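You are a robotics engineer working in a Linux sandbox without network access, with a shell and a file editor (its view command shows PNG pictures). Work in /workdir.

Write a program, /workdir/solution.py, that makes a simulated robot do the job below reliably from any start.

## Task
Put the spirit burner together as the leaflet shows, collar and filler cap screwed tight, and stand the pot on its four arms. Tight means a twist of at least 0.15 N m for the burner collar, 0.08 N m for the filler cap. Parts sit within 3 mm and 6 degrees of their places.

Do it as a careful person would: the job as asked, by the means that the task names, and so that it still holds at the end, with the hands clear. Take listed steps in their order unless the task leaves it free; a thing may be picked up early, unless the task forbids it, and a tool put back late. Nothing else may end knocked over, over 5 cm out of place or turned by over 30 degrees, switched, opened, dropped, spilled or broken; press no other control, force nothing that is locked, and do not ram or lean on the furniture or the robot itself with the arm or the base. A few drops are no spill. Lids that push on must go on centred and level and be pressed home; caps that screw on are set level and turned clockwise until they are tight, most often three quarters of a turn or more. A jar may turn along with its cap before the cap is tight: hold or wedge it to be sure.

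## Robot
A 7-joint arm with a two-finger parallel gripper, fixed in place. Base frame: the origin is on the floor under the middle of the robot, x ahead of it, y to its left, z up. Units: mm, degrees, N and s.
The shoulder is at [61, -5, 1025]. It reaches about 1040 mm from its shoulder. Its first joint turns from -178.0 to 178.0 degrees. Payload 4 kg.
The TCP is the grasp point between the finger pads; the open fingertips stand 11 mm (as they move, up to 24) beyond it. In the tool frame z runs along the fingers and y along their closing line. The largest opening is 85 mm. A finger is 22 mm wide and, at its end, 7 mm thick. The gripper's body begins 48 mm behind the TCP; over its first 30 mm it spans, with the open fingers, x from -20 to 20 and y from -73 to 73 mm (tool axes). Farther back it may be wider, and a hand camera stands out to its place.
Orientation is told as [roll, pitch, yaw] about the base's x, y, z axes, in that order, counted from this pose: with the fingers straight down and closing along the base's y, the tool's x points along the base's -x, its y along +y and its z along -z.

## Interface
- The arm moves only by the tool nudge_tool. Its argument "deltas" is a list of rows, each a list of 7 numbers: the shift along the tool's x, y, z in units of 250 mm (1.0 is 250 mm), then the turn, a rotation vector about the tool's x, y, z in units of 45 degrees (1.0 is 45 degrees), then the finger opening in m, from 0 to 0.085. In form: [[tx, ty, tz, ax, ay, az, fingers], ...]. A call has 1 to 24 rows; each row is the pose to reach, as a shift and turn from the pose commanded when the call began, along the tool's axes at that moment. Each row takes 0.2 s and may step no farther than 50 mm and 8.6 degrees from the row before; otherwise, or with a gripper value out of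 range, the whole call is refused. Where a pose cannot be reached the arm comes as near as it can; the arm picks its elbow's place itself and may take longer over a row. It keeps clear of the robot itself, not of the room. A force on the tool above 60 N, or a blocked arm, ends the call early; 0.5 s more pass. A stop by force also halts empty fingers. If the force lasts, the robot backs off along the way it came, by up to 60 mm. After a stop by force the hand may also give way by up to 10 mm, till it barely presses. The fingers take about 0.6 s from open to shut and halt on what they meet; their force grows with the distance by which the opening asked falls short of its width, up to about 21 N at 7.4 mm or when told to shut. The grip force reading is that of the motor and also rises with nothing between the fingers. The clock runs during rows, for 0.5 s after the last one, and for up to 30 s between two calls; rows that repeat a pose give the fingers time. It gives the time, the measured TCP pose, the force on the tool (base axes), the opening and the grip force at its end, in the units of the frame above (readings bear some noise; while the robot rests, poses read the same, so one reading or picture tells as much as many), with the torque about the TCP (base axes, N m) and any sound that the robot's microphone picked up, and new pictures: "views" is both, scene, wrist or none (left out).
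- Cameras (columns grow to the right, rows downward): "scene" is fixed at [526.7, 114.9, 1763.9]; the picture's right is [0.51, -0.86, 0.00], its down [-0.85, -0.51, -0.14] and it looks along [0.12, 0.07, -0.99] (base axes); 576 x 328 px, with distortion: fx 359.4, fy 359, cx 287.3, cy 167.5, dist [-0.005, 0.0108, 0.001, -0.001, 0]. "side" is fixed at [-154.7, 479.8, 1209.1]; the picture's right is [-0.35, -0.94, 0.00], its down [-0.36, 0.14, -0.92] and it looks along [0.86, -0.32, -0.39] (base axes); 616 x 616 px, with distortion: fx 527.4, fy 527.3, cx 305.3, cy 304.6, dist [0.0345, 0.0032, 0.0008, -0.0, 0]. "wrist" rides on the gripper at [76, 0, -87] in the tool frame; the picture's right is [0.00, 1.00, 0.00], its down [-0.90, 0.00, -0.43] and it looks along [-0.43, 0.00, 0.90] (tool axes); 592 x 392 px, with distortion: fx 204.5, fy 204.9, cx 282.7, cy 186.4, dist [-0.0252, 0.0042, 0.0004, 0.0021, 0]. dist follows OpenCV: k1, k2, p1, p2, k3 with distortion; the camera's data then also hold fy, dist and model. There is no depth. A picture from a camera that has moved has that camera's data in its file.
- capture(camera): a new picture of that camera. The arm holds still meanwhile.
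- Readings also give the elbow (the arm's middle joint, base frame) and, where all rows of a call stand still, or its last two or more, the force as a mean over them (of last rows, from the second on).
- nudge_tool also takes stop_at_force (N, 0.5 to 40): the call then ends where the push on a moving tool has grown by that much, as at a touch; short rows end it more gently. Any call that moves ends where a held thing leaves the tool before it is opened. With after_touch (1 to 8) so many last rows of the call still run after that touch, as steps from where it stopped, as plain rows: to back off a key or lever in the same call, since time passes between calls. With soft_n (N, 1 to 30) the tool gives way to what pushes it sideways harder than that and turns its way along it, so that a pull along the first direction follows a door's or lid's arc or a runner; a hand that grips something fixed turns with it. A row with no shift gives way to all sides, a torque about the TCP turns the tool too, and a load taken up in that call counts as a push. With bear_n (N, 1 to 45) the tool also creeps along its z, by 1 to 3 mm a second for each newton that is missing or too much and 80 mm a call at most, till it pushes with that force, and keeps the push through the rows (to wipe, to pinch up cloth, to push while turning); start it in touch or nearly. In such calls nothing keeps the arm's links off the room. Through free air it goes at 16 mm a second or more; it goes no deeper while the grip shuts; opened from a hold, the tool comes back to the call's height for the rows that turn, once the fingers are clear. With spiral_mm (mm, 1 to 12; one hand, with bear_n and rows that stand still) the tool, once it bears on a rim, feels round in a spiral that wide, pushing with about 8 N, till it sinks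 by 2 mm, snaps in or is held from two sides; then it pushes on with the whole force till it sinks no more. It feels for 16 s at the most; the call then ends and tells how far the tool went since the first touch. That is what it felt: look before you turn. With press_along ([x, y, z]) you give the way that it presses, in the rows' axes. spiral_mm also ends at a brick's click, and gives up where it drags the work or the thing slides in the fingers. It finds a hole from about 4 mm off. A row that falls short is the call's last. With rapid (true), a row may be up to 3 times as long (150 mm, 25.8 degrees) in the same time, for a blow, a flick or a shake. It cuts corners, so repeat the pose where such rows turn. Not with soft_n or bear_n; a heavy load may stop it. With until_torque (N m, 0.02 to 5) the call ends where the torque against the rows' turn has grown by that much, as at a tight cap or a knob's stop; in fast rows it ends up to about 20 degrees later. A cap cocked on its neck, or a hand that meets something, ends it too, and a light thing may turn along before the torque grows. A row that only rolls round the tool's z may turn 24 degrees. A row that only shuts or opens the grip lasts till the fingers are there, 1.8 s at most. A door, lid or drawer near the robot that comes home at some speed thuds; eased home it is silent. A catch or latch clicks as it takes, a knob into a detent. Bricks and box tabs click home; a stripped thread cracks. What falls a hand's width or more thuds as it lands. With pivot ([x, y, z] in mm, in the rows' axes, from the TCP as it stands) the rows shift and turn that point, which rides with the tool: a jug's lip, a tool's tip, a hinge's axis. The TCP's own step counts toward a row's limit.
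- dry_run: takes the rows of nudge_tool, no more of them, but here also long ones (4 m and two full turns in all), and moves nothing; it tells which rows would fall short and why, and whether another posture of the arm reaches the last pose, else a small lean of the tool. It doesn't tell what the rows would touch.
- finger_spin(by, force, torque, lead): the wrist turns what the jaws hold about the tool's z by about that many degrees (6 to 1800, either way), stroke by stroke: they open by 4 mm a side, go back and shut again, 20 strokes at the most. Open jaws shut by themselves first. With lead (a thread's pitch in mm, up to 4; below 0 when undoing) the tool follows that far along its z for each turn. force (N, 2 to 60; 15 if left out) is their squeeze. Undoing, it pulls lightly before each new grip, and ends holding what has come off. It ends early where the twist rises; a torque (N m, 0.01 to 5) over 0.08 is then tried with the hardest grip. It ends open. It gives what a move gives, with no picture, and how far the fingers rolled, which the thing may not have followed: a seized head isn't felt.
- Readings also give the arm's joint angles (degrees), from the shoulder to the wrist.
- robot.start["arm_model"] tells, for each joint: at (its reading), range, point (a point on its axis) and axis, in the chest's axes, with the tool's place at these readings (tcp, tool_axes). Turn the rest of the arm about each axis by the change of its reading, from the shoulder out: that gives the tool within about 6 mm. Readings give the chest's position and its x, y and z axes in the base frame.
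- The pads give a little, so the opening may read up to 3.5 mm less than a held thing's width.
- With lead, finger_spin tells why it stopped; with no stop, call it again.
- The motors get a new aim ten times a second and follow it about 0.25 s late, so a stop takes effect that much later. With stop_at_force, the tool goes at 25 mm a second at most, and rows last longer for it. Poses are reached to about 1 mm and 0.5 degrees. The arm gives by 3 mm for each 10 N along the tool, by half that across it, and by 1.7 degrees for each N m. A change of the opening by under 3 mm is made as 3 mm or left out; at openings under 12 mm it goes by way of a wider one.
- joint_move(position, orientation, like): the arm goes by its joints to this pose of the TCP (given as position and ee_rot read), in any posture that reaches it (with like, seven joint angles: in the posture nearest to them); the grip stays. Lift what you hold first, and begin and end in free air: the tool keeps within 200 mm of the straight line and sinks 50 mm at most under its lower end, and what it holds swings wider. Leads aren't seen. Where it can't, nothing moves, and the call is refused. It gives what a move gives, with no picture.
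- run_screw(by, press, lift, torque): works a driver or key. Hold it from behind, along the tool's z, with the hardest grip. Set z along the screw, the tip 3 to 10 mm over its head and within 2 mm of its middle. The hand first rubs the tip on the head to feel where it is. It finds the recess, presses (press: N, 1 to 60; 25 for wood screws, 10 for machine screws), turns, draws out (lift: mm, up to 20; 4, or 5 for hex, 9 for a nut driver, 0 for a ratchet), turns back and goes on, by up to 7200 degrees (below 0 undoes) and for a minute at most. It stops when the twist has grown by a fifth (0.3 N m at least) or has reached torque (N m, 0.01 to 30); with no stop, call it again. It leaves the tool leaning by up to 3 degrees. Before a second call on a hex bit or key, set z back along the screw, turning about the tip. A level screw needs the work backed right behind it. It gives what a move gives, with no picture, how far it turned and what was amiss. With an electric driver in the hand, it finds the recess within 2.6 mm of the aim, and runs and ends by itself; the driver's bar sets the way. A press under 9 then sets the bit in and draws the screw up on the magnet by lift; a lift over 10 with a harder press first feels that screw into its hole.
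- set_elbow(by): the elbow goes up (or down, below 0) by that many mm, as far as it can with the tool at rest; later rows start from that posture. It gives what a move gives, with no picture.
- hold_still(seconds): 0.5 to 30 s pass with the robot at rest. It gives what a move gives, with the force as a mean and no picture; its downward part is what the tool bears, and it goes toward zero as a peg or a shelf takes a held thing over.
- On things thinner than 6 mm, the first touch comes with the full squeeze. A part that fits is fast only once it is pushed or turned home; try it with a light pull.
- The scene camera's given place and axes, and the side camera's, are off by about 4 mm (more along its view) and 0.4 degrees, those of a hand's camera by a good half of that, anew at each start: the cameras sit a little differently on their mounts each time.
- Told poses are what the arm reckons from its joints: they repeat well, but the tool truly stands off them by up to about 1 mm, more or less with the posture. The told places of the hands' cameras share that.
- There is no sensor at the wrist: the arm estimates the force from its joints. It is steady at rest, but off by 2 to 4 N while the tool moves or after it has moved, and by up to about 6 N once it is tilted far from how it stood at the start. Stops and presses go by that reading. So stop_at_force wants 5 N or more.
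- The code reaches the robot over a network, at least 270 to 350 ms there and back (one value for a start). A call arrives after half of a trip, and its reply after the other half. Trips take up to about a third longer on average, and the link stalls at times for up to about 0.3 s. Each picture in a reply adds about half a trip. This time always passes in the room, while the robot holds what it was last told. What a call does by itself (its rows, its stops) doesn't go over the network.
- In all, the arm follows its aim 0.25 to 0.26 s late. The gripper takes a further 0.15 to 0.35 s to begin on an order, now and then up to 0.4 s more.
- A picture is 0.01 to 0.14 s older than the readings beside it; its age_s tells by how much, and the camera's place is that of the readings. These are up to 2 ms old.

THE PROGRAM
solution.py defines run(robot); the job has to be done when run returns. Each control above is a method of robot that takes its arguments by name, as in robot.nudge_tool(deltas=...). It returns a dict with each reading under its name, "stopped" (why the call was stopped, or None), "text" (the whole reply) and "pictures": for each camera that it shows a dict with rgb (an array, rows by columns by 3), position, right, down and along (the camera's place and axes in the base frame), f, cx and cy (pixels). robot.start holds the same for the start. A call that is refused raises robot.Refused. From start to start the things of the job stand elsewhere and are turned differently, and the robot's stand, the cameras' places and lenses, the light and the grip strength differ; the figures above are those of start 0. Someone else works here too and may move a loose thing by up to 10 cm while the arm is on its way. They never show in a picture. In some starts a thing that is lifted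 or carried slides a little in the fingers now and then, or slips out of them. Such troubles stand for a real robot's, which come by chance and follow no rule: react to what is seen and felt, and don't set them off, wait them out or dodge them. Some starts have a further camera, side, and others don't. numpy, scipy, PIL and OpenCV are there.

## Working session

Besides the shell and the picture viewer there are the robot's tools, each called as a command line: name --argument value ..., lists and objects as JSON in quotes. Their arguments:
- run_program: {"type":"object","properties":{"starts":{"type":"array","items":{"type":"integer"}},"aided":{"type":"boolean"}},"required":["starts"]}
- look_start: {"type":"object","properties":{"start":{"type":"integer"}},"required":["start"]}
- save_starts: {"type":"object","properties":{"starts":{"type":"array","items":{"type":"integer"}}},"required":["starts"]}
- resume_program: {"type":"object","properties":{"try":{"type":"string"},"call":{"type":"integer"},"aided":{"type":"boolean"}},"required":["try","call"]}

Start 0 reads:
time_s: 0.0
position: [476.5, -147.4, 1041.7]
ee_rot: [0.0, 0.0, 0.0]
ft_force: [0.0, 0.0, 0.0]
moment: [0.0, 0.0, 0.0]
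gripper_width: 85.2
grip_force: 0.2
joint angles: [13.3, 22.8, 48.9, 85.7, -17.3, 79.4, -143.4]
elbow: [224.1, 31.3, 1410.9]
chest position: [-0.1, -0.2, 1024.8]
chest axes: [[1.0, 0.0, 0.0], [0.0, 1.0, 0.0], [0.0, 0.0, 1.0]]
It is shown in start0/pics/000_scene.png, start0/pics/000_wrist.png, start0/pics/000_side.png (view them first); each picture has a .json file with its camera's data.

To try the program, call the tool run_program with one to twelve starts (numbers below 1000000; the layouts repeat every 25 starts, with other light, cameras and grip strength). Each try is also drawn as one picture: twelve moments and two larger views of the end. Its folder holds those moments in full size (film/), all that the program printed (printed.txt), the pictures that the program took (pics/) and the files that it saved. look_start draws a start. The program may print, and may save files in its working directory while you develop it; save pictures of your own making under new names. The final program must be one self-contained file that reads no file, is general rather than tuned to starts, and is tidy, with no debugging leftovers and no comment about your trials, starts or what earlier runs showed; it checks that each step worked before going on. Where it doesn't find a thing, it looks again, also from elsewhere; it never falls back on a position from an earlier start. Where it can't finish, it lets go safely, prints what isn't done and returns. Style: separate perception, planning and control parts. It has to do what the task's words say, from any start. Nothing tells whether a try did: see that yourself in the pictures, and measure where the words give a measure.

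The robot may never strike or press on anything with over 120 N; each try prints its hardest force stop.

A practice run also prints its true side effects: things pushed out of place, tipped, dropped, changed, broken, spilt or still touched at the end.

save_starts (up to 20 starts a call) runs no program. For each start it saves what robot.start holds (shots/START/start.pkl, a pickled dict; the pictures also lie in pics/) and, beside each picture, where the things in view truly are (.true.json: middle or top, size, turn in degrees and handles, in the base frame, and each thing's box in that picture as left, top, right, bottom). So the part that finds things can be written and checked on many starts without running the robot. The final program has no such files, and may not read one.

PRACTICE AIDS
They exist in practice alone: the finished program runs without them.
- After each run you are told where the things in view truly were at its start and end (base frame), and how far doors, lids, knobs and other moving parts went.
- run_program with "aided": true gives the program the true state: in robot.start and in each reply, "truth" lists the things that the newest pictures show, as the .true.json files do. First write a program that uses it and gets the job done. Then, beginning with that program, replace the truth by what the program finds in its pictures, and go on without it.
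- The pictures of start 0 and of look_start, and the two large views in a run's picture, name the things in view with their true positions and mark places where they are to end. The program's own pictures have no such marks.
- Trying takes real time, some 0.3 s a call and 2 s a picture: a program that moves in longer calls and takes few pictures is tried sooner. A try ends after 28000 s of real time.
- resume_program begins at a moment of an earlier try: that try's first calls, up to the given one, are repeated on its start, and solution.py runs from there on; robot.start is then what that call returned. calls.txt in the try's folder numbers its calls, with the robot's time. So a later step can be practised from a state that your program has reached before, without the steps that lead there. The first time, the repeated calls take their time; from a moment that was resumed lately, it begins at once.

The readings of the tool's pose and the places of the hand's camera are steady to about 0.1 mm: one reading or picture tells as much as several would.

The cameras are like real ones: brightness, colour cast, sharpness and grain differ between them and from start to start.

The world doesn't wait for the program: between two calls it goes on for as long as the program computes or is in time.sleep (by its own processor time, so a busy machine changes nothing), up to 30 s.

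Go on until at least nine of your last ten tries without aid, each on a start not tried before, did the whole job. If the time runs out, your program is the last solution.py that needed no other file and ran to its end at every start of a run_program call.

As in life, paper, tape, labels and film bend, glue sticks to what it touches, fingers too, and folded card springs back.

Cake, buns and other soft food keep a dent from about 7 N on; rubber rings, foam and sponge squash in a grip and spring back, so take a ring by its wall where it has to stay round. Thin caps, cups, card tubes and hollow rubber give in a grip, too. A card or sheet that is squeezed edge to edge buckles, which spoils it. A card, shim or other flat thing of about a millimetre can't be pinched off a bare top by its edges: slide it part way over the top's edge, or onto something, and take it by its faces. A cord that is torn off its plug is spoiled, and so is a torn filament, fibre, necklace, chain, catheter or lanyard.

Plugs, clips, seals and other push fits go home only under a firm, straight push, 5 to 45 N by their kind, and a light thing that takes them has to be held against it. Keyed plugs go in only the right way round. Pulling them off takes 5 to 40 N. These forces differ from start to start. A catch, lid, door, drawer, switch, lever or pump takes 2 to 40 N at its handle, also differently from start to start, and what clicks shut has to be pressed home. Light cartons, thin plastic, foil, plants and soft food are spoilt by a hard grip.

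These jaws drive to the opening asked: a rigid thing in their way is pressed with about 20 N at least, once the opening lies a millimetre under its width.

```bash
cd /workdir; ls -laR . | head -50; cat start0/pics/*.json; nproc; python3 -c "import cv2, scipy, numpy; print(cv2.__version__, scipy.__version__, numpy.__version__)"
```

```text
.:
total 16
drwxr-xr-x  4 agent agent 4096 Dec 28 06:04 .
drwxr-xr-x 22 root  root  4096 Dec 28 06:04 ..
drwxr-xr-x  2 agent agent 4096 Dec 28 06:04 pics
drwxr-xr-x  3 agent agent 4096 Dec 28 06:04 start0

./pics:
total 8
drwxr-xr-x 2 agent agent 4096 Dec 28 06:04 .
drwxr-xr-x 4 agent agent 4096 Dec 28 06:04 ..

./start0:
total 12
drwxr-xr-x 3 agent agent 4096 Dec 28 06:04 .
drwxr-xr-x 4 agent agent 4096 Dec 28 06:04 ..
drwxr-xr-x 2 agent agent 4096 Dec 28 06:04 pics

./start0/pics:
total 1256
drwxr-xr-x 2 agent agent   4096 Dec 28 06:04 .
drwxr-xr-x 3 agent agent   4096 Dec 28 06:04 ..
-rw-r--r-- 1 agent agent    271 Jan  1  1970 000_scene.json
-rw-r--r-- 1 agent agent 329100 Jan  1  1970 000_scene.png
-rw-r--r-- 1 agent agent    272 Jan  1  1970 000_side.json
-rw-r--r-- 1 agent agent 571658 Jan  1  1970 000_side.png
-rw-r--r-- 1 agent agent    271 Jan  1  1970 000_wrist.json
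-rw-r--r-- 1 agent agent 356887 Jan  1  1970 000_wrist.png
{"position": [526.7, 114.9, 1763.9], "right": [0.5141, -0.8577, 0.0], "down": [-0.8489, -0.5089, -0.1429], "along": [0.1226, 0.0735, -0.9897], "f": 359.4, "cx": 287.3, "cy": 167.5, "fy": 359.0, "dist": [-0.005, 0.0108, 0.001, -0.001, 0], "model": "radial", "age_s": 0.04}{"position": [-154.7, 479.8, 1209.1], "right": [-0.3508, -0.9365, 0.0], "down": [-0.3619, 0.1356, -0.9223], "along": [0.8637, -0.3236, -0.3864], "f": 527.4, "cx": 305.3, "cy": 304.6, "fy": 527.3, "dist": [0.0345, 0.0032, 0.0008, -0.0, 0], "model": "radial", "age_s": 0.02}{"position": [398.8, -146.7, 1129.1], "right": [-0.0013, 1.0, 0.0015], "down": [0.9025, 0.0005, 0.4306], "along": [0.4306, 0.0019, -0.9025], "f": 204.5, "cx": 282.7, "cy": 186.4, "fy": 204.9, "dist": [-0.0252, 0.0042, 0.0004, 0.0021, 0], "model": "radial", "age_s": 0.03}2
4.12.0 1.16.1 2.3.5
```

View /workdir/start0/pics/000_scene.png

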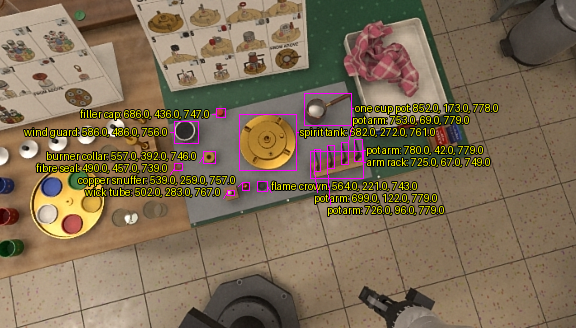

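View /workdir/start0/pics/000_wrist.png

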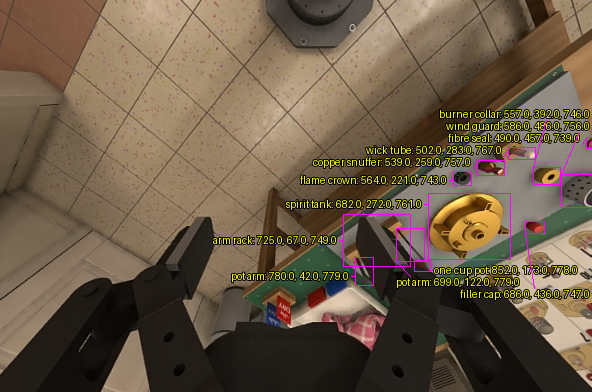

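View /workdir/start0/pics/000_side.png

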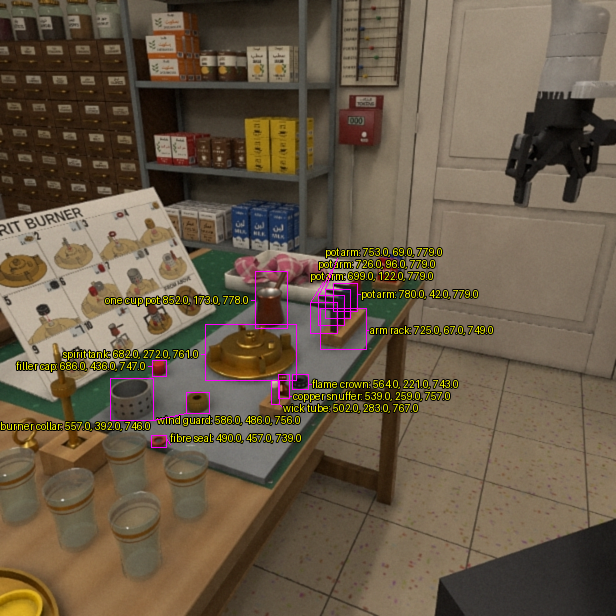

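save_starts --starts '[0,1,2,3,4,5,6,7,8,9,10,11]'

```text
shots/0: start.pkl, pics/000_scene.true.json, pics/000_wrist.true.json, pics/000_side.true.json
shots/1: start.pkl, pics/000_scene.true.json, pics/000_wrist.true.json, pics/000_side.true.json
shots/2: start.pkl, pics/000_scene.true.json, pics/000_wrist.true.json, pics/000_side.true.json
shots/3: start.pkl, pics/000_scene.true.json, pics/000_wrist.true.json, pics/000_side.true.json
shots/4: start.pkl, pics/000_scene.true.json, pics/000_wrist.true.json, pics/000_side.true.json
shots/5: start.pkl, pics/000_scene.true.json, pics/000_wrist.true.json, pics/000_side.true.json
shots/6: start.pkl, pics/000_scene.true.json, pics/000_wrist.true.json, pics/000_side.true.json
shots/7: start.pkl, pics/000_scene.true.json, pics/000_wrist.true.json, pics/000_side.true.json
shots/8: start.pkl, pics/000_scene.true.json, pics/000_wrist.true.json, pics/000_side.true.json
shots/9: start.pkl, pics/000_scene.true.json, pics/000_wrist.true.json, pics/000_side.true.json
shots/10: start.pkl, pics/000_scene.true.json, pics/000_wrist.true.json, pics/000_side.true.json
shots/11: start.pkl, pics/000_scene.true.json, pics/000_wrist.true.json, pics/000_side.true.json
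```

look_start --start 1

```text
time_s: 0.0
position: [123.4, 355.4, 1092.0]
ee_rot: [0.0, 0.0, 0.1]
ft_force: [0.0, 0.0, 0.0]
moment: [0.0, 0.0, 0.0]
gripper_width: 85.3
grip_force: 0.0
joint angles: [79.3, 6.8, -0.4, 90.8, 0.0, 82.5, 100.4]
elbow: [74.0, 47.8, 1443.0]
chest position: [0.1, -0.0, 1024.8]
chest axes: [[1.0, 0.0, 0.0], [0.0, 1.0, 0.0], [0.0, 0.0, 1.0]]
pictures: runs/002_start1/pics/000_scene.png, runs/002_start1/pics/000_wrist.png, runs/002_start1/pics/000_side.png
```

```bash
cd /workdir; ls shots/0 shots/0/pics; cat shots/0/pics/000_scene.true.json; echo; python3 -c "
import pickle
d=pickle.load(open('shots/0/start.pkl','rb'))
for k,v in d.items():
    if k=='pictures':
        for c,p in v.items(): print(c,{a:(b if a!='rgb' else b.shape) for a,b in p.items()})
    else: print(k,v)
"
```

```text
shots/0:
pics
start.pkl

shots/0/pics:
000_scene.json
000_scene.png
000_scene.true.json
000_side.json
000_side.png
000_side.true.json
000_wrist.json
000_wrist.png
000_wrist.true.json
{"time_s": 0.0, "things": [{"name": "spirit tank", "centre": [682.0, 272.0, 761.0], "size": [164.0, 164.0, 48.0], "yaw": -45.0, "tilt": 0, "foot_top_z": [737.0, 785.0], "box": [239, 114, 296, 170]}, {"name": "wick tube", "centre": [502.0, 283.0, 767.0], "size": [12.0, 12.0, 50.0], "yaw": -45.0, "tilt": 0, "foot_top_z": [742.0, 792.0], "box": [227, 190, 234, 195]}, {"name": "fibre seal", "centre": [490.0, 457.0, 739.0], "size": [21.0, 21.0, 4.0], "yaw": 91.0, "tilt": 0, "foot_top_z": [737.0, 741.0], "box": [174, 163, 182, 170]}, {"name": "flame crown", "centre": [564.0, 221.0, 743.0], "size": [26.0, 28.0, 13.0], "yaw": 96.0, "tilt": 0, "foot_top_z": [737.0, 750.0], "box": [257, 181, 267, 191]}, {"name": "wind guard", "centre": [586.0, 486.0, 756.0], "size": [58.0, 58.0, 38.0],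 "yaw": -68.0, "tilt": 0, "foot_top_z": [737.0, 775.0], "box": [174, 121, 198, 143]}, {"name": "copper snuffer", "centre": [539.0, 259.0, 757.0], "size": [21.0, 21.0, 40.0], "yaw": -140.0, "tilt": 0, "foot_top_z": [737.0, 777.0], "box": [242, 182, 249, 190]}, {"name": "pot arm", "centre": [699.0, 122.0, 779.0], "size": [52.0, 4.0, 75.0], "yaw": -135.0, "tilt": 2, "foot_top_z": [740.0, 817.0], "box": [314, 149, 320, 171]}, {"name": "pot arm", "centre": [726.0, 96.0, 779.0], "size": [52.0, 4.0, 75.0], "yaw": -135.0, "tilt": 2, "foot_top_z": [740.0, 817.0], "box": [327, 145, 334, 168]}, {"name": "pot arm", "centre": [753.0, 69.0, 779.0], "size": [52.0, 4.0, 75.0], "yaw": -135.0, "tilt": 2, "foot_top_z": [740.0, 817.0], "box": [341, 142, 348, 164]}, {"name": "pot arm", "centre": [780.0, 42.0, 779.0], "size": [52.0, 4.0, 75.0], "yaw": -135.0, "tilt": 2, "foot_top_z": [740.0, 817.0], "box": [354, 139, 362, 161]}, {"name": "one cup pot", "centre": [852.0, 173.0, 778.0], "size": [133.0, 62.0, 82.0], "yaw": -37.0, "tilt": 0, "foot_top_z": [737.0, 819.0], "box": [304, 93, 351, 125]}, {"name": "burner collar", "centre": [557.0, 392.0, 746.0], "size": [30.0, 32.0, 18.0], "yaw": 12.0, "tilt": 0, "foot_top_z": [737.0, 755.0], "box": [203, 151, 215, 163]}, {"name": "filler cap", "centre": [686.0, 436.0, 747.0], "size": [21.0, 21.0, 20.0], "yaw": 123.0, "tilt": 0, "foot_top_z": [737.0, 757.0], "box": [216, 108, 225, 117]}, {"name": "arm rack", "centre": [725.0, 67.0, 749.0], "size": [144.0, 44.0, 25.0], "yaw": -45.0, "tilt": 0, "foot_top_z": [737.0, 762.0], "box": [310, 151, 363, 178]}]}
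stopped None
text time_s: 0.0
position: [476.5, -147.4, 1041.7]
ee_rot: [0.0, 0.0, 0.0]
ft_force: [0.0, 0.0, 0.0]
moment: [0.0, 0.0, 0.0]
gripper_width: 85.2
grip_force: 0.2
joint angles: [13.3, 22.8, 48.9, 85.7, -17.3, 79.4, -143.4]
elbow: [224.1, 31.3, 1410.9]
chest position: [-0.1, -0.2, 1024.8]
chest axes: [[1.0, 0.0, 0.0], [0.0, 1.0, 0.0], [0.0, 0.0, 1.0]]
time_s 0.0
position [476.5, -147.4, 1041.7]
ee_rot [0.0, 0.0, 0.0]
ft_force [0.0, 0.0, 0.0]
moment [0.0, 0.0, 0.0]
gripper_width 85.2
grip_force 0.2
joint angles [13.3, 22.8, 48.9, 85.7, -17.3, 79.4, -143.4]
elbow [224.1, 31.3, 1410.9]
chest position [-0.1, -0.2, 1024.8]
chest axes [[1.0, 0.0, 0.0], [0.0, 1.0, 0.0], [0.0, 0.0, 1.0]]
scene {'position': array([ 526.7,  114.9, 1763.9]), 'right': array([ 0.5141, -0.8577,  0.    ]), 'down': array([-0.8489, -0.5089, -0.1429]), 'along': array([ 0.1226,  0.0735, -0.9897]), 'f': 359.4, 'cx': 287.3, 'cy': 167.5, 'fy': 359.0, 'dist': array([-0.005 ,  0.0108,  0.001 , -0.001 ,  0.    ]), 'model': 'radial', 'age_s': 0.04, 'rgb': (328, 576, 3)}
wrist {'position': array([ 398.8, -146.7, 1129.1]), 'right': array([-0.0013,  1.    ,  0.0015]), 'down': array([9.025e-01, 5.000e-04, 4.306e-01]), 'along': array([ 0.4306,  0.0019, -0.9025]), 'f': 204.5, 'cx': 282.7, 'cy': 186.4, 'fy': 204.9, 'dist': array([-0.0252,  0.0042,  0.0004,  0.0021,  0.    ]), 'model': 'radial', 'age_s': 0.03, 'rgb': (392, 592, 3)}
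side {'position': array([-154.7,  479.8, 1209.1]), 'right': array([-0.3508, -0.9365,  0.    ]), 'down': array([-0.3619,  0.1356, -0.9223]), 'along': array([ 0.8637, -0.3236, -0.3864]), 'f': 527.4, 'cx': 305.3, 'cy': 304.6, 'fy': 527.3, 'dist': array([ 0.0345,  0.0032,  0.0008, -0.    ,  0.    ]), 'model': 'radial', 'age_s': 0.02, 'rgb': (616, 616, 3)}
arm_model {'at': [13.33, 22.76, 48.91, 85.7, -17.29, 79.35, -143.42], 'range': [[-175.0, 175.0], [-126.0, 126.0], [-175.0, 175.0], [2.0, 145.0], [-175.0, 175.0], [-117.0, 117.0], [-175.0, 175.0]], 'point': [[60.0, 0.0, -128.4], [61.2, -5.2, 0.0], [141.9, 7.3, 194.0], [224.5, 31.2, 386.1], [392.4, -85.7, 345.8], [476.1, -147.6, 326.3], [476.3, -147.4, 158.9]], 'axis': [[0.0, 0.0, 1.0], [-0.2305, 0.9731, 0.0], [-0.3765, -0.0892, -0.9221], [0.5247, 0.7998, -0.2916], [-0.7896, 0.5853, 0.1844], [0.5956, 0.8033, 0.0005], [-0.0006, -0.0002, 1.0]], 'slides': [False, False, False, False, False, False, False], 'tcp': [476.4, -147.4, 16.8], 'tool_axes': [[-1.0, -0.0005, -0.0006], [-0.0005, 1.0, 0.0002], [0.0006, 0.0002, -1.0]]}
```

View /workdir/runs/002_start1/pics/000_scene.png

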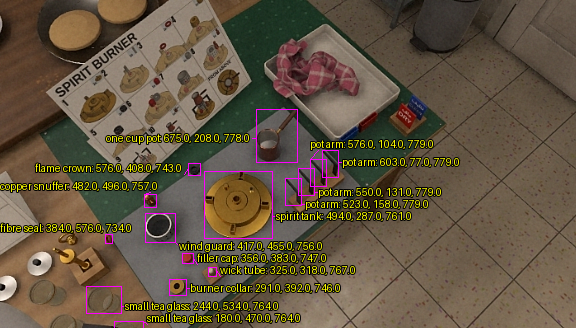

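View /workdir/runs/002_start1/pics/000_side.png

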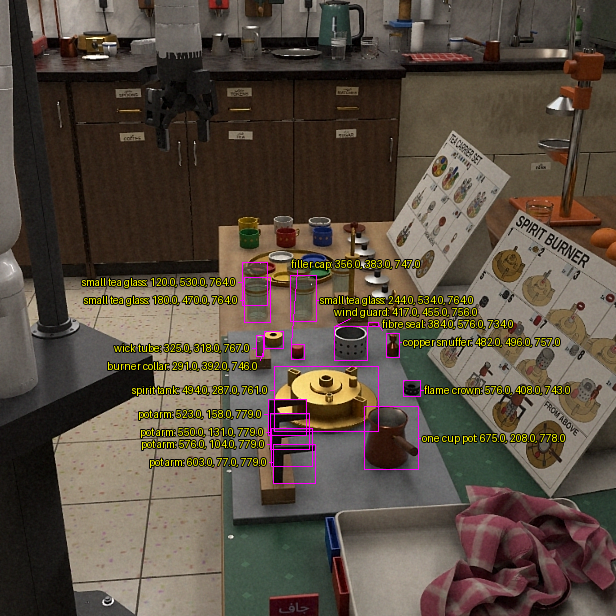

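```bash
cd /workdir; mkdir -p tmp; python3 -c "
import cv2, numpy as np
ims=[cv2.imread(f'shots/{i}/pics/000_scene.png') for i in range(12)]
print([i.shape for i in ims])
rows=[np.hstack(ims[i:i+3]) for i in range(0,12,3)]
cv2.imwrite('tmp/scenes.png',np.vstack(rows))
ims=[cv2.imread(f'shots/{i}/pics/000_side.png') for i in range(12)]
print([i.shape for i in ims])
rows=[np.hstack([cv2.resize(x,(500,500),interpolation=cv2.INTER_AREA) for x in ims[i:i+4]]) for i in range(0,12,4)]
cv2.imwrite('tmp/sides.png',np.vstack(rows))
"
python3 -c "
import json
for s in range(12):
    d=json.load(open(f'/workdir/shots/{s}/pics/000_scene.true.json'))
    print('---',s, json.load(open(f'/workdir/shots/{s}/pics/000_scene.json'))['position'])
    for t in d['things']: print('  ',t['name'],t['centre'],t['size'],t['yaw'],t['tilt'],t['foot_top_z'])
" | head -120
```

```text
[(328, 576, 3), (328, 576, 3), (328, 576, 3), (328, 576, 3), (328, 576, 3), (328, 576, 3), (328, 576, 3), (328, 576, 3), (328, 576, 3), (328, 576, 3), (328, 576, 3), (328, 576, 3)]
[(616, 616, 3), (616, 616, 3), (616, 616, 3), (616, 616, 3), (616, 616, 3), (616, 616, 3), (616, 616, 3), (616, 616, 3), (616, 616, 3), (616, 616, 3), (616, 616, 3), (616, 616, 3)]
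--- 0 [526.7, 114.9, 1763.9]
   spirit tank [682.0, 272.0, 761.0] [164.0, 164.0, 48.0] -45.0 0 [737.0, 785.0]
   wick tube [502.0, 283.0, 767.0] [12.0, 12.0, 50.0] -45.0 0 [742.0, 792.0]
   fibre seal [490.0, 457.0, 739.0] [21.0, 21.0, 4.0] 91.0 0 [737.0, 741.0]
   flame crown [564.0, 221.0, 743.0] [26.0, 28.0, 13.0] 96.0 0 [737.0, 750.0]
   wind guard [586.0, 486.0, 756.0] [58.0, 58.0, 38.0] -68.0 0 [737.0, 775.0]
   copper snuffer [539.0, 259.0, 757.0] [21.0, 21.0, 40.0] -140.0 0 [737.0, 777.0]
   pot arm [699.0, 122.0, 779.0] [52.0, 4.0, 75.0] -135.0 2 [740.0, 817.0]
   pot arm [726.0, 96.0, 779.0] [52.0, 4.0, 75.0] -135.0 2 [740.0, 817.0]
   pot arm [753.0, 69.0, 779.0] [52.0, 4.0, 75.0] -135.0 2 [740.0, 817.0]
   pot arm [780.0, 42.0, 779.0] [52.0, 4.0, 75.0] -135.0 2 [740.0, 817.0]
   one cup pot [852.0, 173.0, 778.0] [133.0, 62.0, 82.0] -37.0 0 [737.0, 819.0]
   burner collar [557.0, 392.0, 746.0] [30.0, 32.0, 18.0] 12.0 0 [737.0, 755.0]
   filler cap [686.0, 436.0, 747.0] [21.0, 21.0, 20.0] 123.0 0 [737.0, 757.0]
   arm rack [725.0, 67.0, 749.0] [144.0, 44.0, 25.0] -45.0 0 [737.0, 762.0]
--- 1 [151.6, 145.5, 1726.8]
   spirit tank [494.0, 287.0, 761.0] [164.0, 164.0, 48.0] 44.0 0 [737.0, 785.0]
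   wick tube [325.0, 318.0, 767.0] [12.0, 12.0, 50.0] -45.0 0 [742.0, 792.0]
   fibre seal [384.0, 576.0, 734.0] [21.0, 21.0, 4.0] -120.0 49 [722.0, 746.0]
   flame crown [576.0, 408.0, 743.0] [26.0, 28.0, 13.0] 118.0 0 [737.0, 750.0]
   wind guard [417.0, 455.0, 756.0] [58.0, 58.0, 38.0] -125.0 0 [737.0, 775.0]
   copper snuffer [482.0, 496.0, 757.0] [21.0, 21.0, 40.0] 115.0 0 [737.0, 777.0]
   pot arm [523.0, 158.0, 779.0] [52.0, 4.0, 75.0] -135.0 2 [740.0, 817.0]
   pot arm [550.0, 131.0, 779.0] [52.0, 4.0, 75.0] -135.0 2 [740.0, 817.0]
   pot arm [576.0, 104.0, 779.0] [52.0, 4.0, 75.0] -135.0 2 [740.0, 817.0]
   pot arm [603.0, 77.0, 779.0] [52.0, 4.0, 75.0] -135.0 2 [740.0, 817.0]
   one cup pot [675.0, 208.0, 778.0] [133.0, 62.0, 82.0] -37.0 0 [737.0, 819.0]
   burner collar [291.0, 392.0, 746.0] [30.0, 32.0, 18.0] 29.0 0 [737.0, 755.0]
   filler cap [356.0, 383.0, 747.0] [21.0, 21.0, 20.0] 143.0 0 [737.0, 757.0]
   small tea glass [180.0, 470.0, 764.0] [51.0, 51.0, 78.0] -45.0 0 [725.0, 803.0]
   small tea glass [120.0, 530.0, 764.0] [51.0, 51.0, 78.0] -45.0 0 [725.0, 803.0]
   small tea glass [244.0, 534.0, 764.0] [51.0, 51.0, 78.0] -45.0 0 [725.0, 803.0]
--- 2 [460.0, 33.0, 1787.3]
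   spirit tank [543.0, 208.0, 761.0] [164.0, 164.0, 48.0] -48.0 0 [737.0, 785.0]
   wick tube [396.0, 247.0, 767.0] [12.0, 12.0, 50.0] -45.0 0 [742.0, 792.0]
   fibre seal [306.0, 337.0, 739.0] [21.0, 21.0, 4.0] -29.0 0 [737.0, 741.0]
   flame crown [482.0, 330.0, 743.0] [26.0, 28.0, 13.0] -144.0 0 [737.0, 750.0]
   wind guard [457.0, 447.0, 756.0] [58.0, 58.0, 38.0] -87.0 0 [737.0, 775.0]
   copper snuffer [562.0, 390.0, 757.0] [21.0, 21.0, 40.0] 141.0 0 [737.0, 777.0]
   pot arm [593.0, 87.0, 779.0] [52.0, 4.0, 75.0] -135.0 2 [740.0, 817.0]
   pot arm [620.0, 60.0, 779.0] [52.0, 4.0, 75.0] -135.0 2 [740.0, 817.0]
   pot arm [647.0, 33.0, 779.0] [52.0, 4.0, 75.0] -135.0 2 [740.0, 817.0]
   pot arm [674.0, 6.0, 779.0] [52.0, 4.0, 75.0] -135.0 2 [740.0, 817.0]
   one cup pot [781.0, 198.0, 778.0] [133.0, 62.0, 82.0] -53.0 0 [737.0, 819.0]
   burner collar [315.0, 261.0, 746.0] [30.0, 32.0, 18.0] -31.0 0 [737.0, 755.0]
   filler cap [646.0, 126.0, 747.0] [21.0, 21.0, 20.0] 21.0 0 [737.0, 757.0]
   arm rack [619.0, 32.0, 749.0] [144.0, 44.0, 25.0] -45.0 0 [737.0, 762.0]
   dry tag [833.0, -182.0, 767.0] [50.0, 4.0, 75.0] 45.0 0 [730.0, 805.0]
--- 3 [230.9, 311.5, 1702.6]
   spirit tank [561.0, 350.0, 761.0] [164.0, 164.0, 48.0] -50.0 0 [737.0, 785.0]
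   wick tube [361.0, 354.0, 767.0] [12.0, 12.0, 50.0] -45.0 0 [742.0, 792.0]
   fibre seal [411.0, 220.0, 734.0] [21.0, 21.0, 4.0] -32.0 59 [722.0, 747.0]
   flame crown [441.0, 431.0, 743.0] [26.0, 28.0, 13.0] -37.0 0 [737.0, 750.0]
   wind guard [389.0, 556.0, 756.0] [58.0, 58.0, 38.0] 157.0 0 [737.0, 775.0]
   copper snuffer [392.0, 406.0, 757.0] [21.0, 21.0, 40.0] -96.0 0 [737.0, 777.0]
   pot arm [558.0, 193.0, 779.0] [52.0, 4.0, 75.0] -135.0 2 [740.0, 817.0]
   pot arm [585.0, 166.0, 779.0] [52.0, 4.0, 75.0] -135.0 2 [740.0, 817.0]
   pot arm [612.0, 139.0, 779.0] [52.0, 4.0, 75.0] -135.0 2 [740.0, 817.0]
   pot arm [639.0, 113.0, 779.0] [52.0, 4.0, 75.0] -135.0 2 [740.0, 817.0]
   one cup pot [720.0, 235.0, 778.0] [133.0, 62.0, 82.0] 34.0 0 [737.0, 819.0]
   burner collar [229.0, 430.0, 740.0] [30.0, 32.0, 18.0] 59.0 29 [723.0, 758.0]
   filler cap [402.0, 326.0, 747.0] [21.0, 21.0, 20.0] 101.0 0 [737.0, 757.0]
   arm rack [583.0, 138.0, 749.0] [144.0, 44.0, 25.0] -45.0 0 [737.0, 762.0]
   wick block [361.0, 354.0, 747.0] [36.0, 36.0, 20.0] -45.0 0 [737.0, 757.0]
   grey work board [523.0, 325.0, 731.0] [540.0, 300.0, 12.0] -45.0 0 [725.0, 737.0]
--- 4 [544.6, 489.5, 2069.6]
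   spirit tank [523.0, 270.0, 761.0] [164.0, 164.0, 48.0] 47.0 0 [737.0, 785.0]
   wick tube [361.0, 283.0, 767.0] [12.0, 12.0, 50.0] -45.0 0 [742.0, 792.0]
   fibre seal [296.0, 280.0, 739.0] [21.0, 21.0, 4.0] 168.0 0 [737.0, 741.0]
   flame crown [509.0, 424.0, 743.0] [26.0, 28.0, 13.0] -101.0 0 [737.0, 750.0]
   wind guard [351.0, 395.0, 756.0] [58.0, 58.0, 38.0] -61.0 0 [737.0, 775.0]
   copper snuffer [655.0, 330.0, 757.0] [21.0, 21.0, 40.0] 75.0 0 [737.0, 777.0]
   pot arm [558.0, 122.0, 779.0] [52.0, 4.0, 75.0] -135.0 2 [740.0, 817.0]
   pot arm [585.0, 96.0, 779.0] [52.0, 4.0, 75.0] -135.0 2 [740.0, 817.0]
   pot arm [612.0, 69.0, 779.0] [52.0, 4.0, 75.0] -135.0 2 [740.0, 817.0]
   pot arm [639.0, 42.0, 779.0] [52.0, 4.0, 75.0] -135.0 2 [740.0, 817.0]
   one cup pot [664.0, 181.0, 778.0] [133.0, 62.0, 82.0] 30.0 0 [737.0, 819.0]
   burner collar [409.0, 555.0, 740.0] [30.0, 32.0, 18.0] 41.0 90 [720.0, 760.0]
   filler cap [564.0, 413.0, 747.0] [21.0, 21.0, 20.0] 66.0 0 [737.0, 757.0]
   wick block [361.0, 283.0, 747.0] [36.0, 36.0, 20.0] -45.0 0 [737.0, 757.0]
   grey work board [523.0, 255.0, 731.0] [540.0, 300.0, 12.0] -45.0 0 [725.0, 737.0]
   arm rack [583.0, 67.0, 749.0] [144.0, 44.0, 25.0] -45.0 0 [737.0, 762.0]
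--- 5 [408.6, 139.6, 1760.2]
   spirit tank [576.0, 237.0, 761.0] [164.0, 164.0, 48.0] -45.0 0 [737.0, 785.0]
   wick tube [396.0, 247.0, 767.0] [12.0, 12.0, 50.0] -45.0 0 [742.0, 792.0]
   fibre seal [473.0, 139.0, 739.0] [21.0, 21.0, 4.0] 56.0 0 [737.0, 741.0]
   flame crown [499.0, 332.0, 743.0] [26.0, 28.0, 13.0] -96.0 0 [737.0, 750.0]
   wind guard [470.0, 450.0, 756.0] [58.0, 58.0, 38.0] -33.0 0 [737.0, 775.0]
   copper snuffer [686.0, 320.0, 745.0] [21.0, 21.0, 40.0] -100.0 0 [725.0, 765.0]
   pot arm [593.0, 87.0, 779.0] [52.0, 4.0, 75.0] -135.0 2 [740.0, 817.0]
   pot arm [620.0, 60.0, 779.0] [52.0, 4.0, 75.0] -135.0 2 [740.0, 817.0]
   pot arm [647.0, 33.0, 779.0] [52.0, 4.0, 75.0] -135.0 2 [740.0, 817.0]
   pot arm [674.0, 6.0, 779.0] [52.0, 4.0, 75.0] -135.0 2 [740.0, 817.0]
   one cup pot [776.0, 191.0, 778.0] [133.0, 62.0, 82.0] 148.0 0 [737.0, 819.0]
   burner collar [307.0, 366.0, 741.0] [30.0, 32.0, 18.0] 51.0 30 [724.0, 757.0]
   filler cap [618.0, 435.0, 735.0] [21.0, 21.0, 20.0] 119.0 180 [725.0, 745.0]
   small tea glass [251.0, 400.0, 764.0] [51.0, 51.0, 78.0] -45.0 0 [725.0, 803.0]
   small tea glass [191.0, 460.0, 764.0] [51.0, 51.0, 78.0] -45.0 0 [725.0, 803.0]
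   small tea glass [315.0, 463.0, 764.0] [51.0, 51.0, 78.0] -45.0 0 [725.0, 803.0]
--- 6 [488.7, 61.6, 1762.8]
   spirit tank [612.0, 202.0, 761.0] [164.0, 164.0, 48.0] -45.0 0 [737.0, 785.0]
   wick tube [431.0, 212.0, 767.0] [12.0, 12.0, 50.0] -45.0 0 [742.0, 792.0]
   fibre seal [358.0, 238.0, 739.0] [21.0, 21.0, 4.0] -128.0 0 [737.0, 741.0]
   flame crown [551.0, 325.0, 743.0] [26.0, 28.0, 13.0] 66.0 0 [737.0, 750.0]
   wind guard [532.0, 455.0, 756.0] [58.0, 58.0, 38.0] -32.0 0 [737.0, 775.0]
   copper snuffer [647.0, 342.0, 757.0] [21.0, 21.0, 40.0] 78.0 0 [737.0, 777.0]
   pot arm [629.0, 52.0, 779.0] [52.0, 4.0, 75.0] -135.0 2 [740.0, 817.0]
   pot arm [656.0, 25.0, 779.0] [52.0, 4.0, 75.0] -135.0 2 [740.0, 817.0]
   pot arm [682.0, -2.0, 779.0] [52.0, 4.0, 75.0] -135.0 2 [740.0, 817.0]
   pot arm [709.0, -29.0, 779.0] [52.0, 4.0, 75.0] -135.0 2 [740.0, 817.0]
   one cup pot [752.0, 118.0, 778.0] [133.0, 62.0, 82.0] -159.0 0 [737.0, 819.0]
   burner collar [539.0, 100.0, 746.0] [30.0, 32.0, 18.0] -117.0 0 [737.0, 755.0]
   filler cap [602.0, 409.0, 735.0] [21.0, 21.0, 20.0] -43.0 88 [721.0, 750.0]
   wick block [431.0, 212.0, 747.0] [36.0, 36.0, 20.0] -45.0 0 [737.0, 757.0]
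   arm rack [654.0, -4.0, 749.0] [144.0, 44.0, 25.0] -45.0 0 [737.0, 762.0]
   grey work board [594.0, 184.0, 731.0] [540.0, 300.0, 12.0] -45.0 0 [725.0, 737.0]
--- 7 [572.4, -23.2, 1683.6]
   spirit tank [584.0, 344.0, 761.0] [164.0, 164.0, 48.0] 40.0 0 [737.0, 785.0]
   wick tube [396.0, 318.0, 767.0] [12.0, 12.0, 50.0] -45.0 0 [742.0, 792.0]
   fibre seal [350.0, 407.0, 739.0] [21.0, 21.0, 4.0] 54.0 0 [737.0, 741.0]
```

View /workdir/tmp/scenes.png

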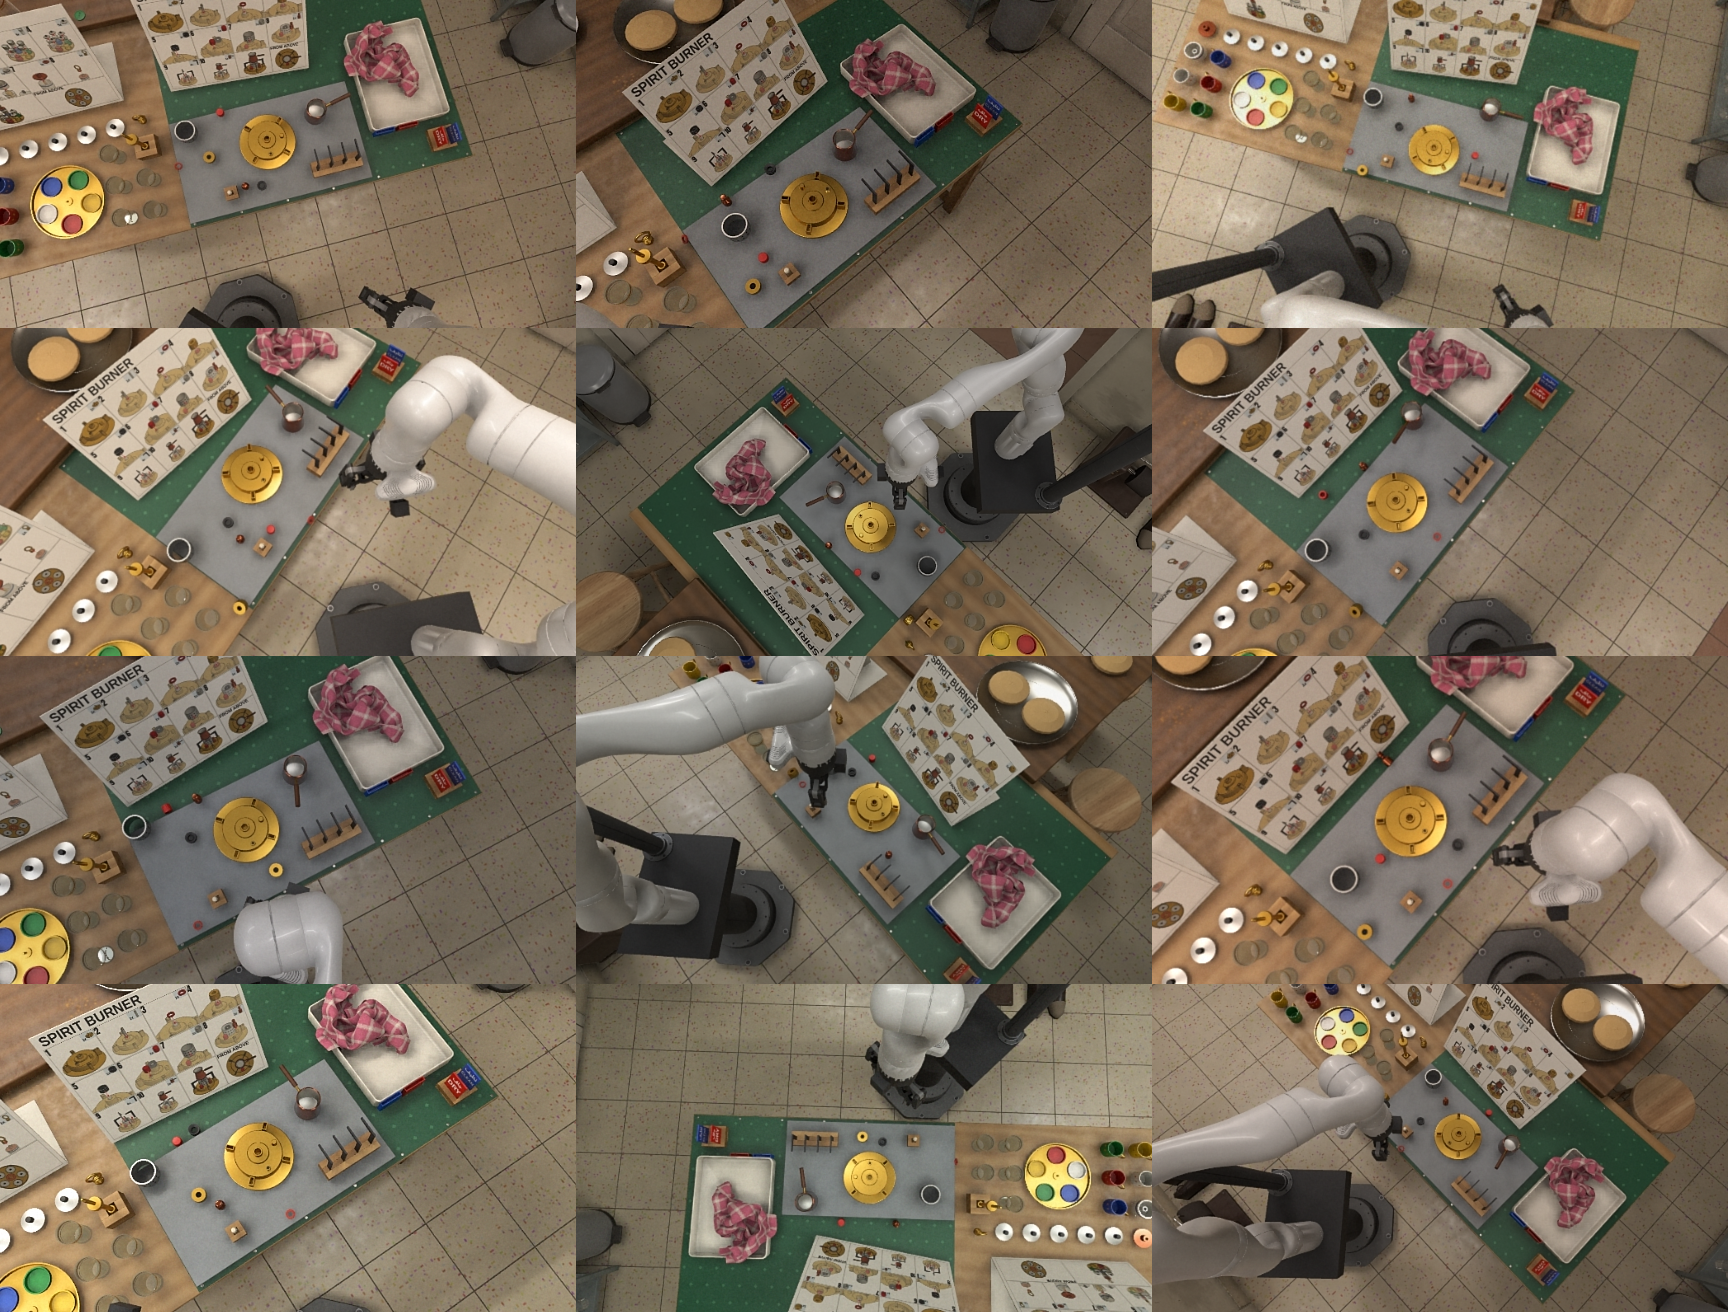

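View /workdir/tmp/sides.png

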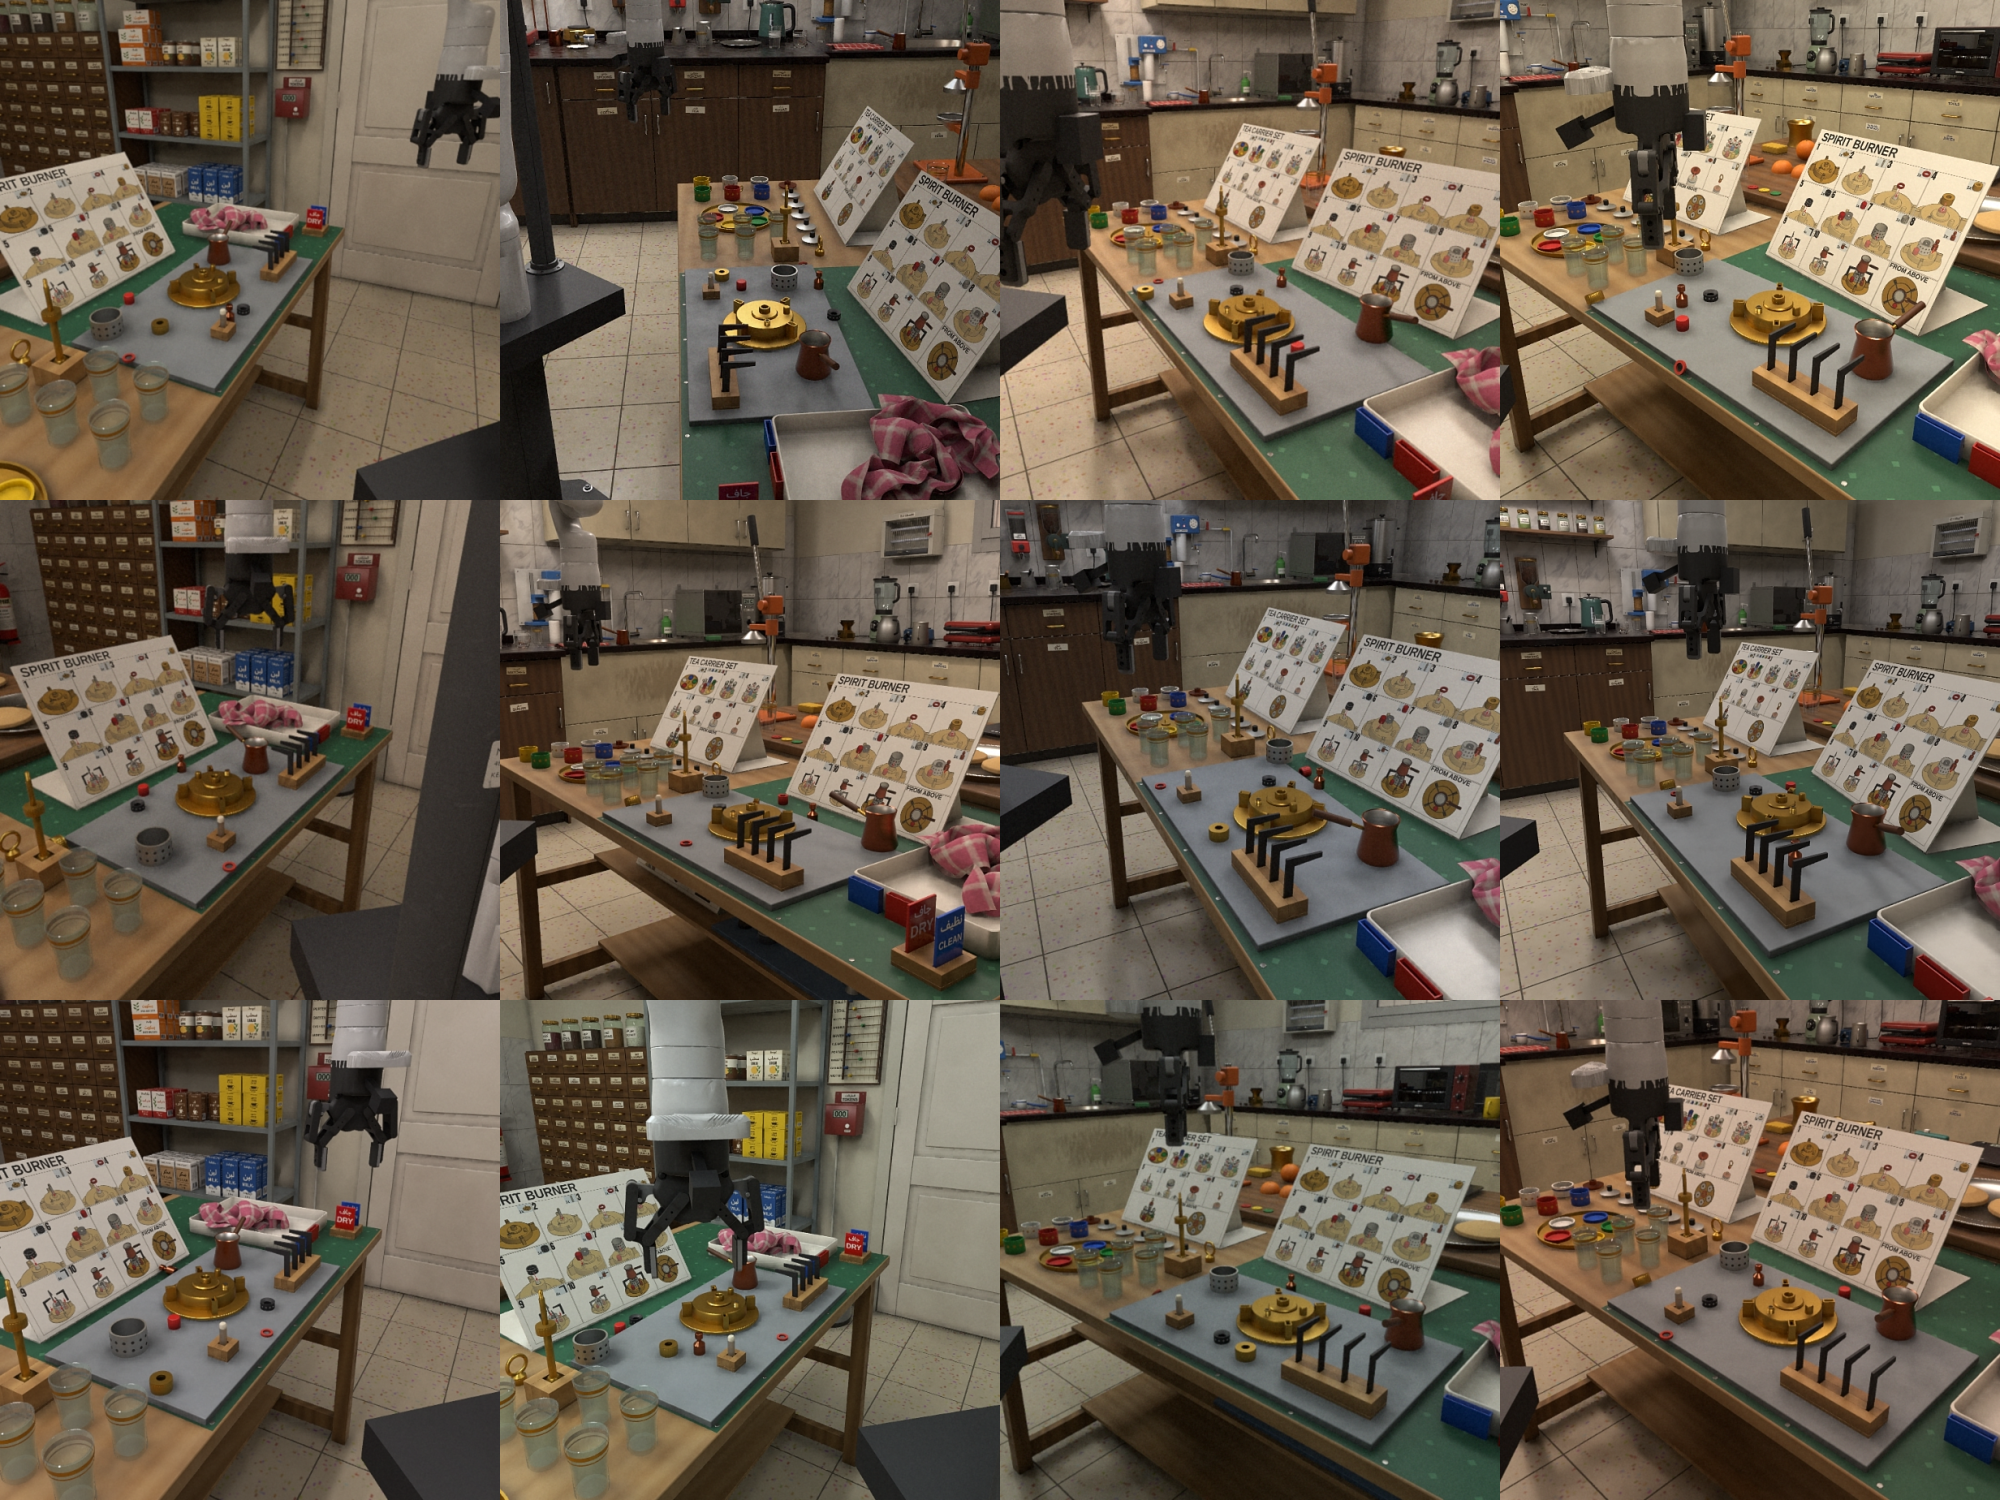

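save_starts --starts '[12,13,14,15,16,17,18,19,20,21,22,23,24,25,26,28,29,30,31,50]'

```text
shots/12: start.pkl, pics/000_scene.true.json, pics/000_wrist.true.json, pics/000_side.true.json
shots/13: start.pkl, pics/000_scene.true.json, pics/000_wrist.true.json, pics/000_side.true.json
shots/14: start.pkl, pics/000_scene.true.json, pics/000_wrist.true.json, pics/000_side.true.json
shots/15: start.pkl, pics/000_scene.true.json, pics/000_wrist.true.json, pics/000_side.true.json
shots/16: start.pkl, pics/000_scene.true.json, pics/000_wrist.true.json, pics/000_side.true.json
shots/17: start.pkl, pics/000_scene.true.json, pics/000_wrist.true.json, pics/000_side.true.json
shots/18: start.pkl, pics/000_scene.true.json, pics/000_wrist.true.json, pics/000_side.true.json
shots/19: start.pkl, pics/000_scene.true.json, pics/000_wrist.true.json, pics/000_side.true.json
shots/20: start.pkl, pics/000_scene.true.json, pics/000_wrist.true.json, pics/000_side.true.json
shots/21: start.pkl, pics/000_scene.true.json, pics/000_wrist.true.json, pics/000_side.true.json
shots/22: start.pkl, pics/000_scene.true.json, pics/000_wrist.true.json, pics/000_side.true.json
shots/23: start.pkl, pics/000_scene.true.json, pics/000_wrist.true.json, pics/000_side.true.json
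shots/24: start.pkl, pics/000_scene.true.json, pics/000_wrist.true.json, pics/000_side.true.json
shots/25: start.pkl, pics/000_scene.true.json, pics/000_wrist.true.json, pics/000_side.true.json
shots/26: start.pkl, pics/000_scene.true.json, pics/000_wrist.true.json, pics/000_side.true.json
shots/28: start.pkl, pics/000_scene.true.json, pics/000_wrist.true.json, pics/000_side.true.json
shots/29: start.pkl, pics/000_scene.true.json, pics/000_wrist.true.json, pics/000_side.true.json
shots/30: start.pkl, pics/000_scene.true.json, pics/000_wrist.true.json, pics/000_side.true.json
shots/31: start.pkl, pics/000_scene.true.json, pics/000_wrist.true.json, pics/000_side.true.json
shots/50: start.pkl, pics/000_scene.true.json, pics/000_wrist.true.json, pics/000_side.true.json
```

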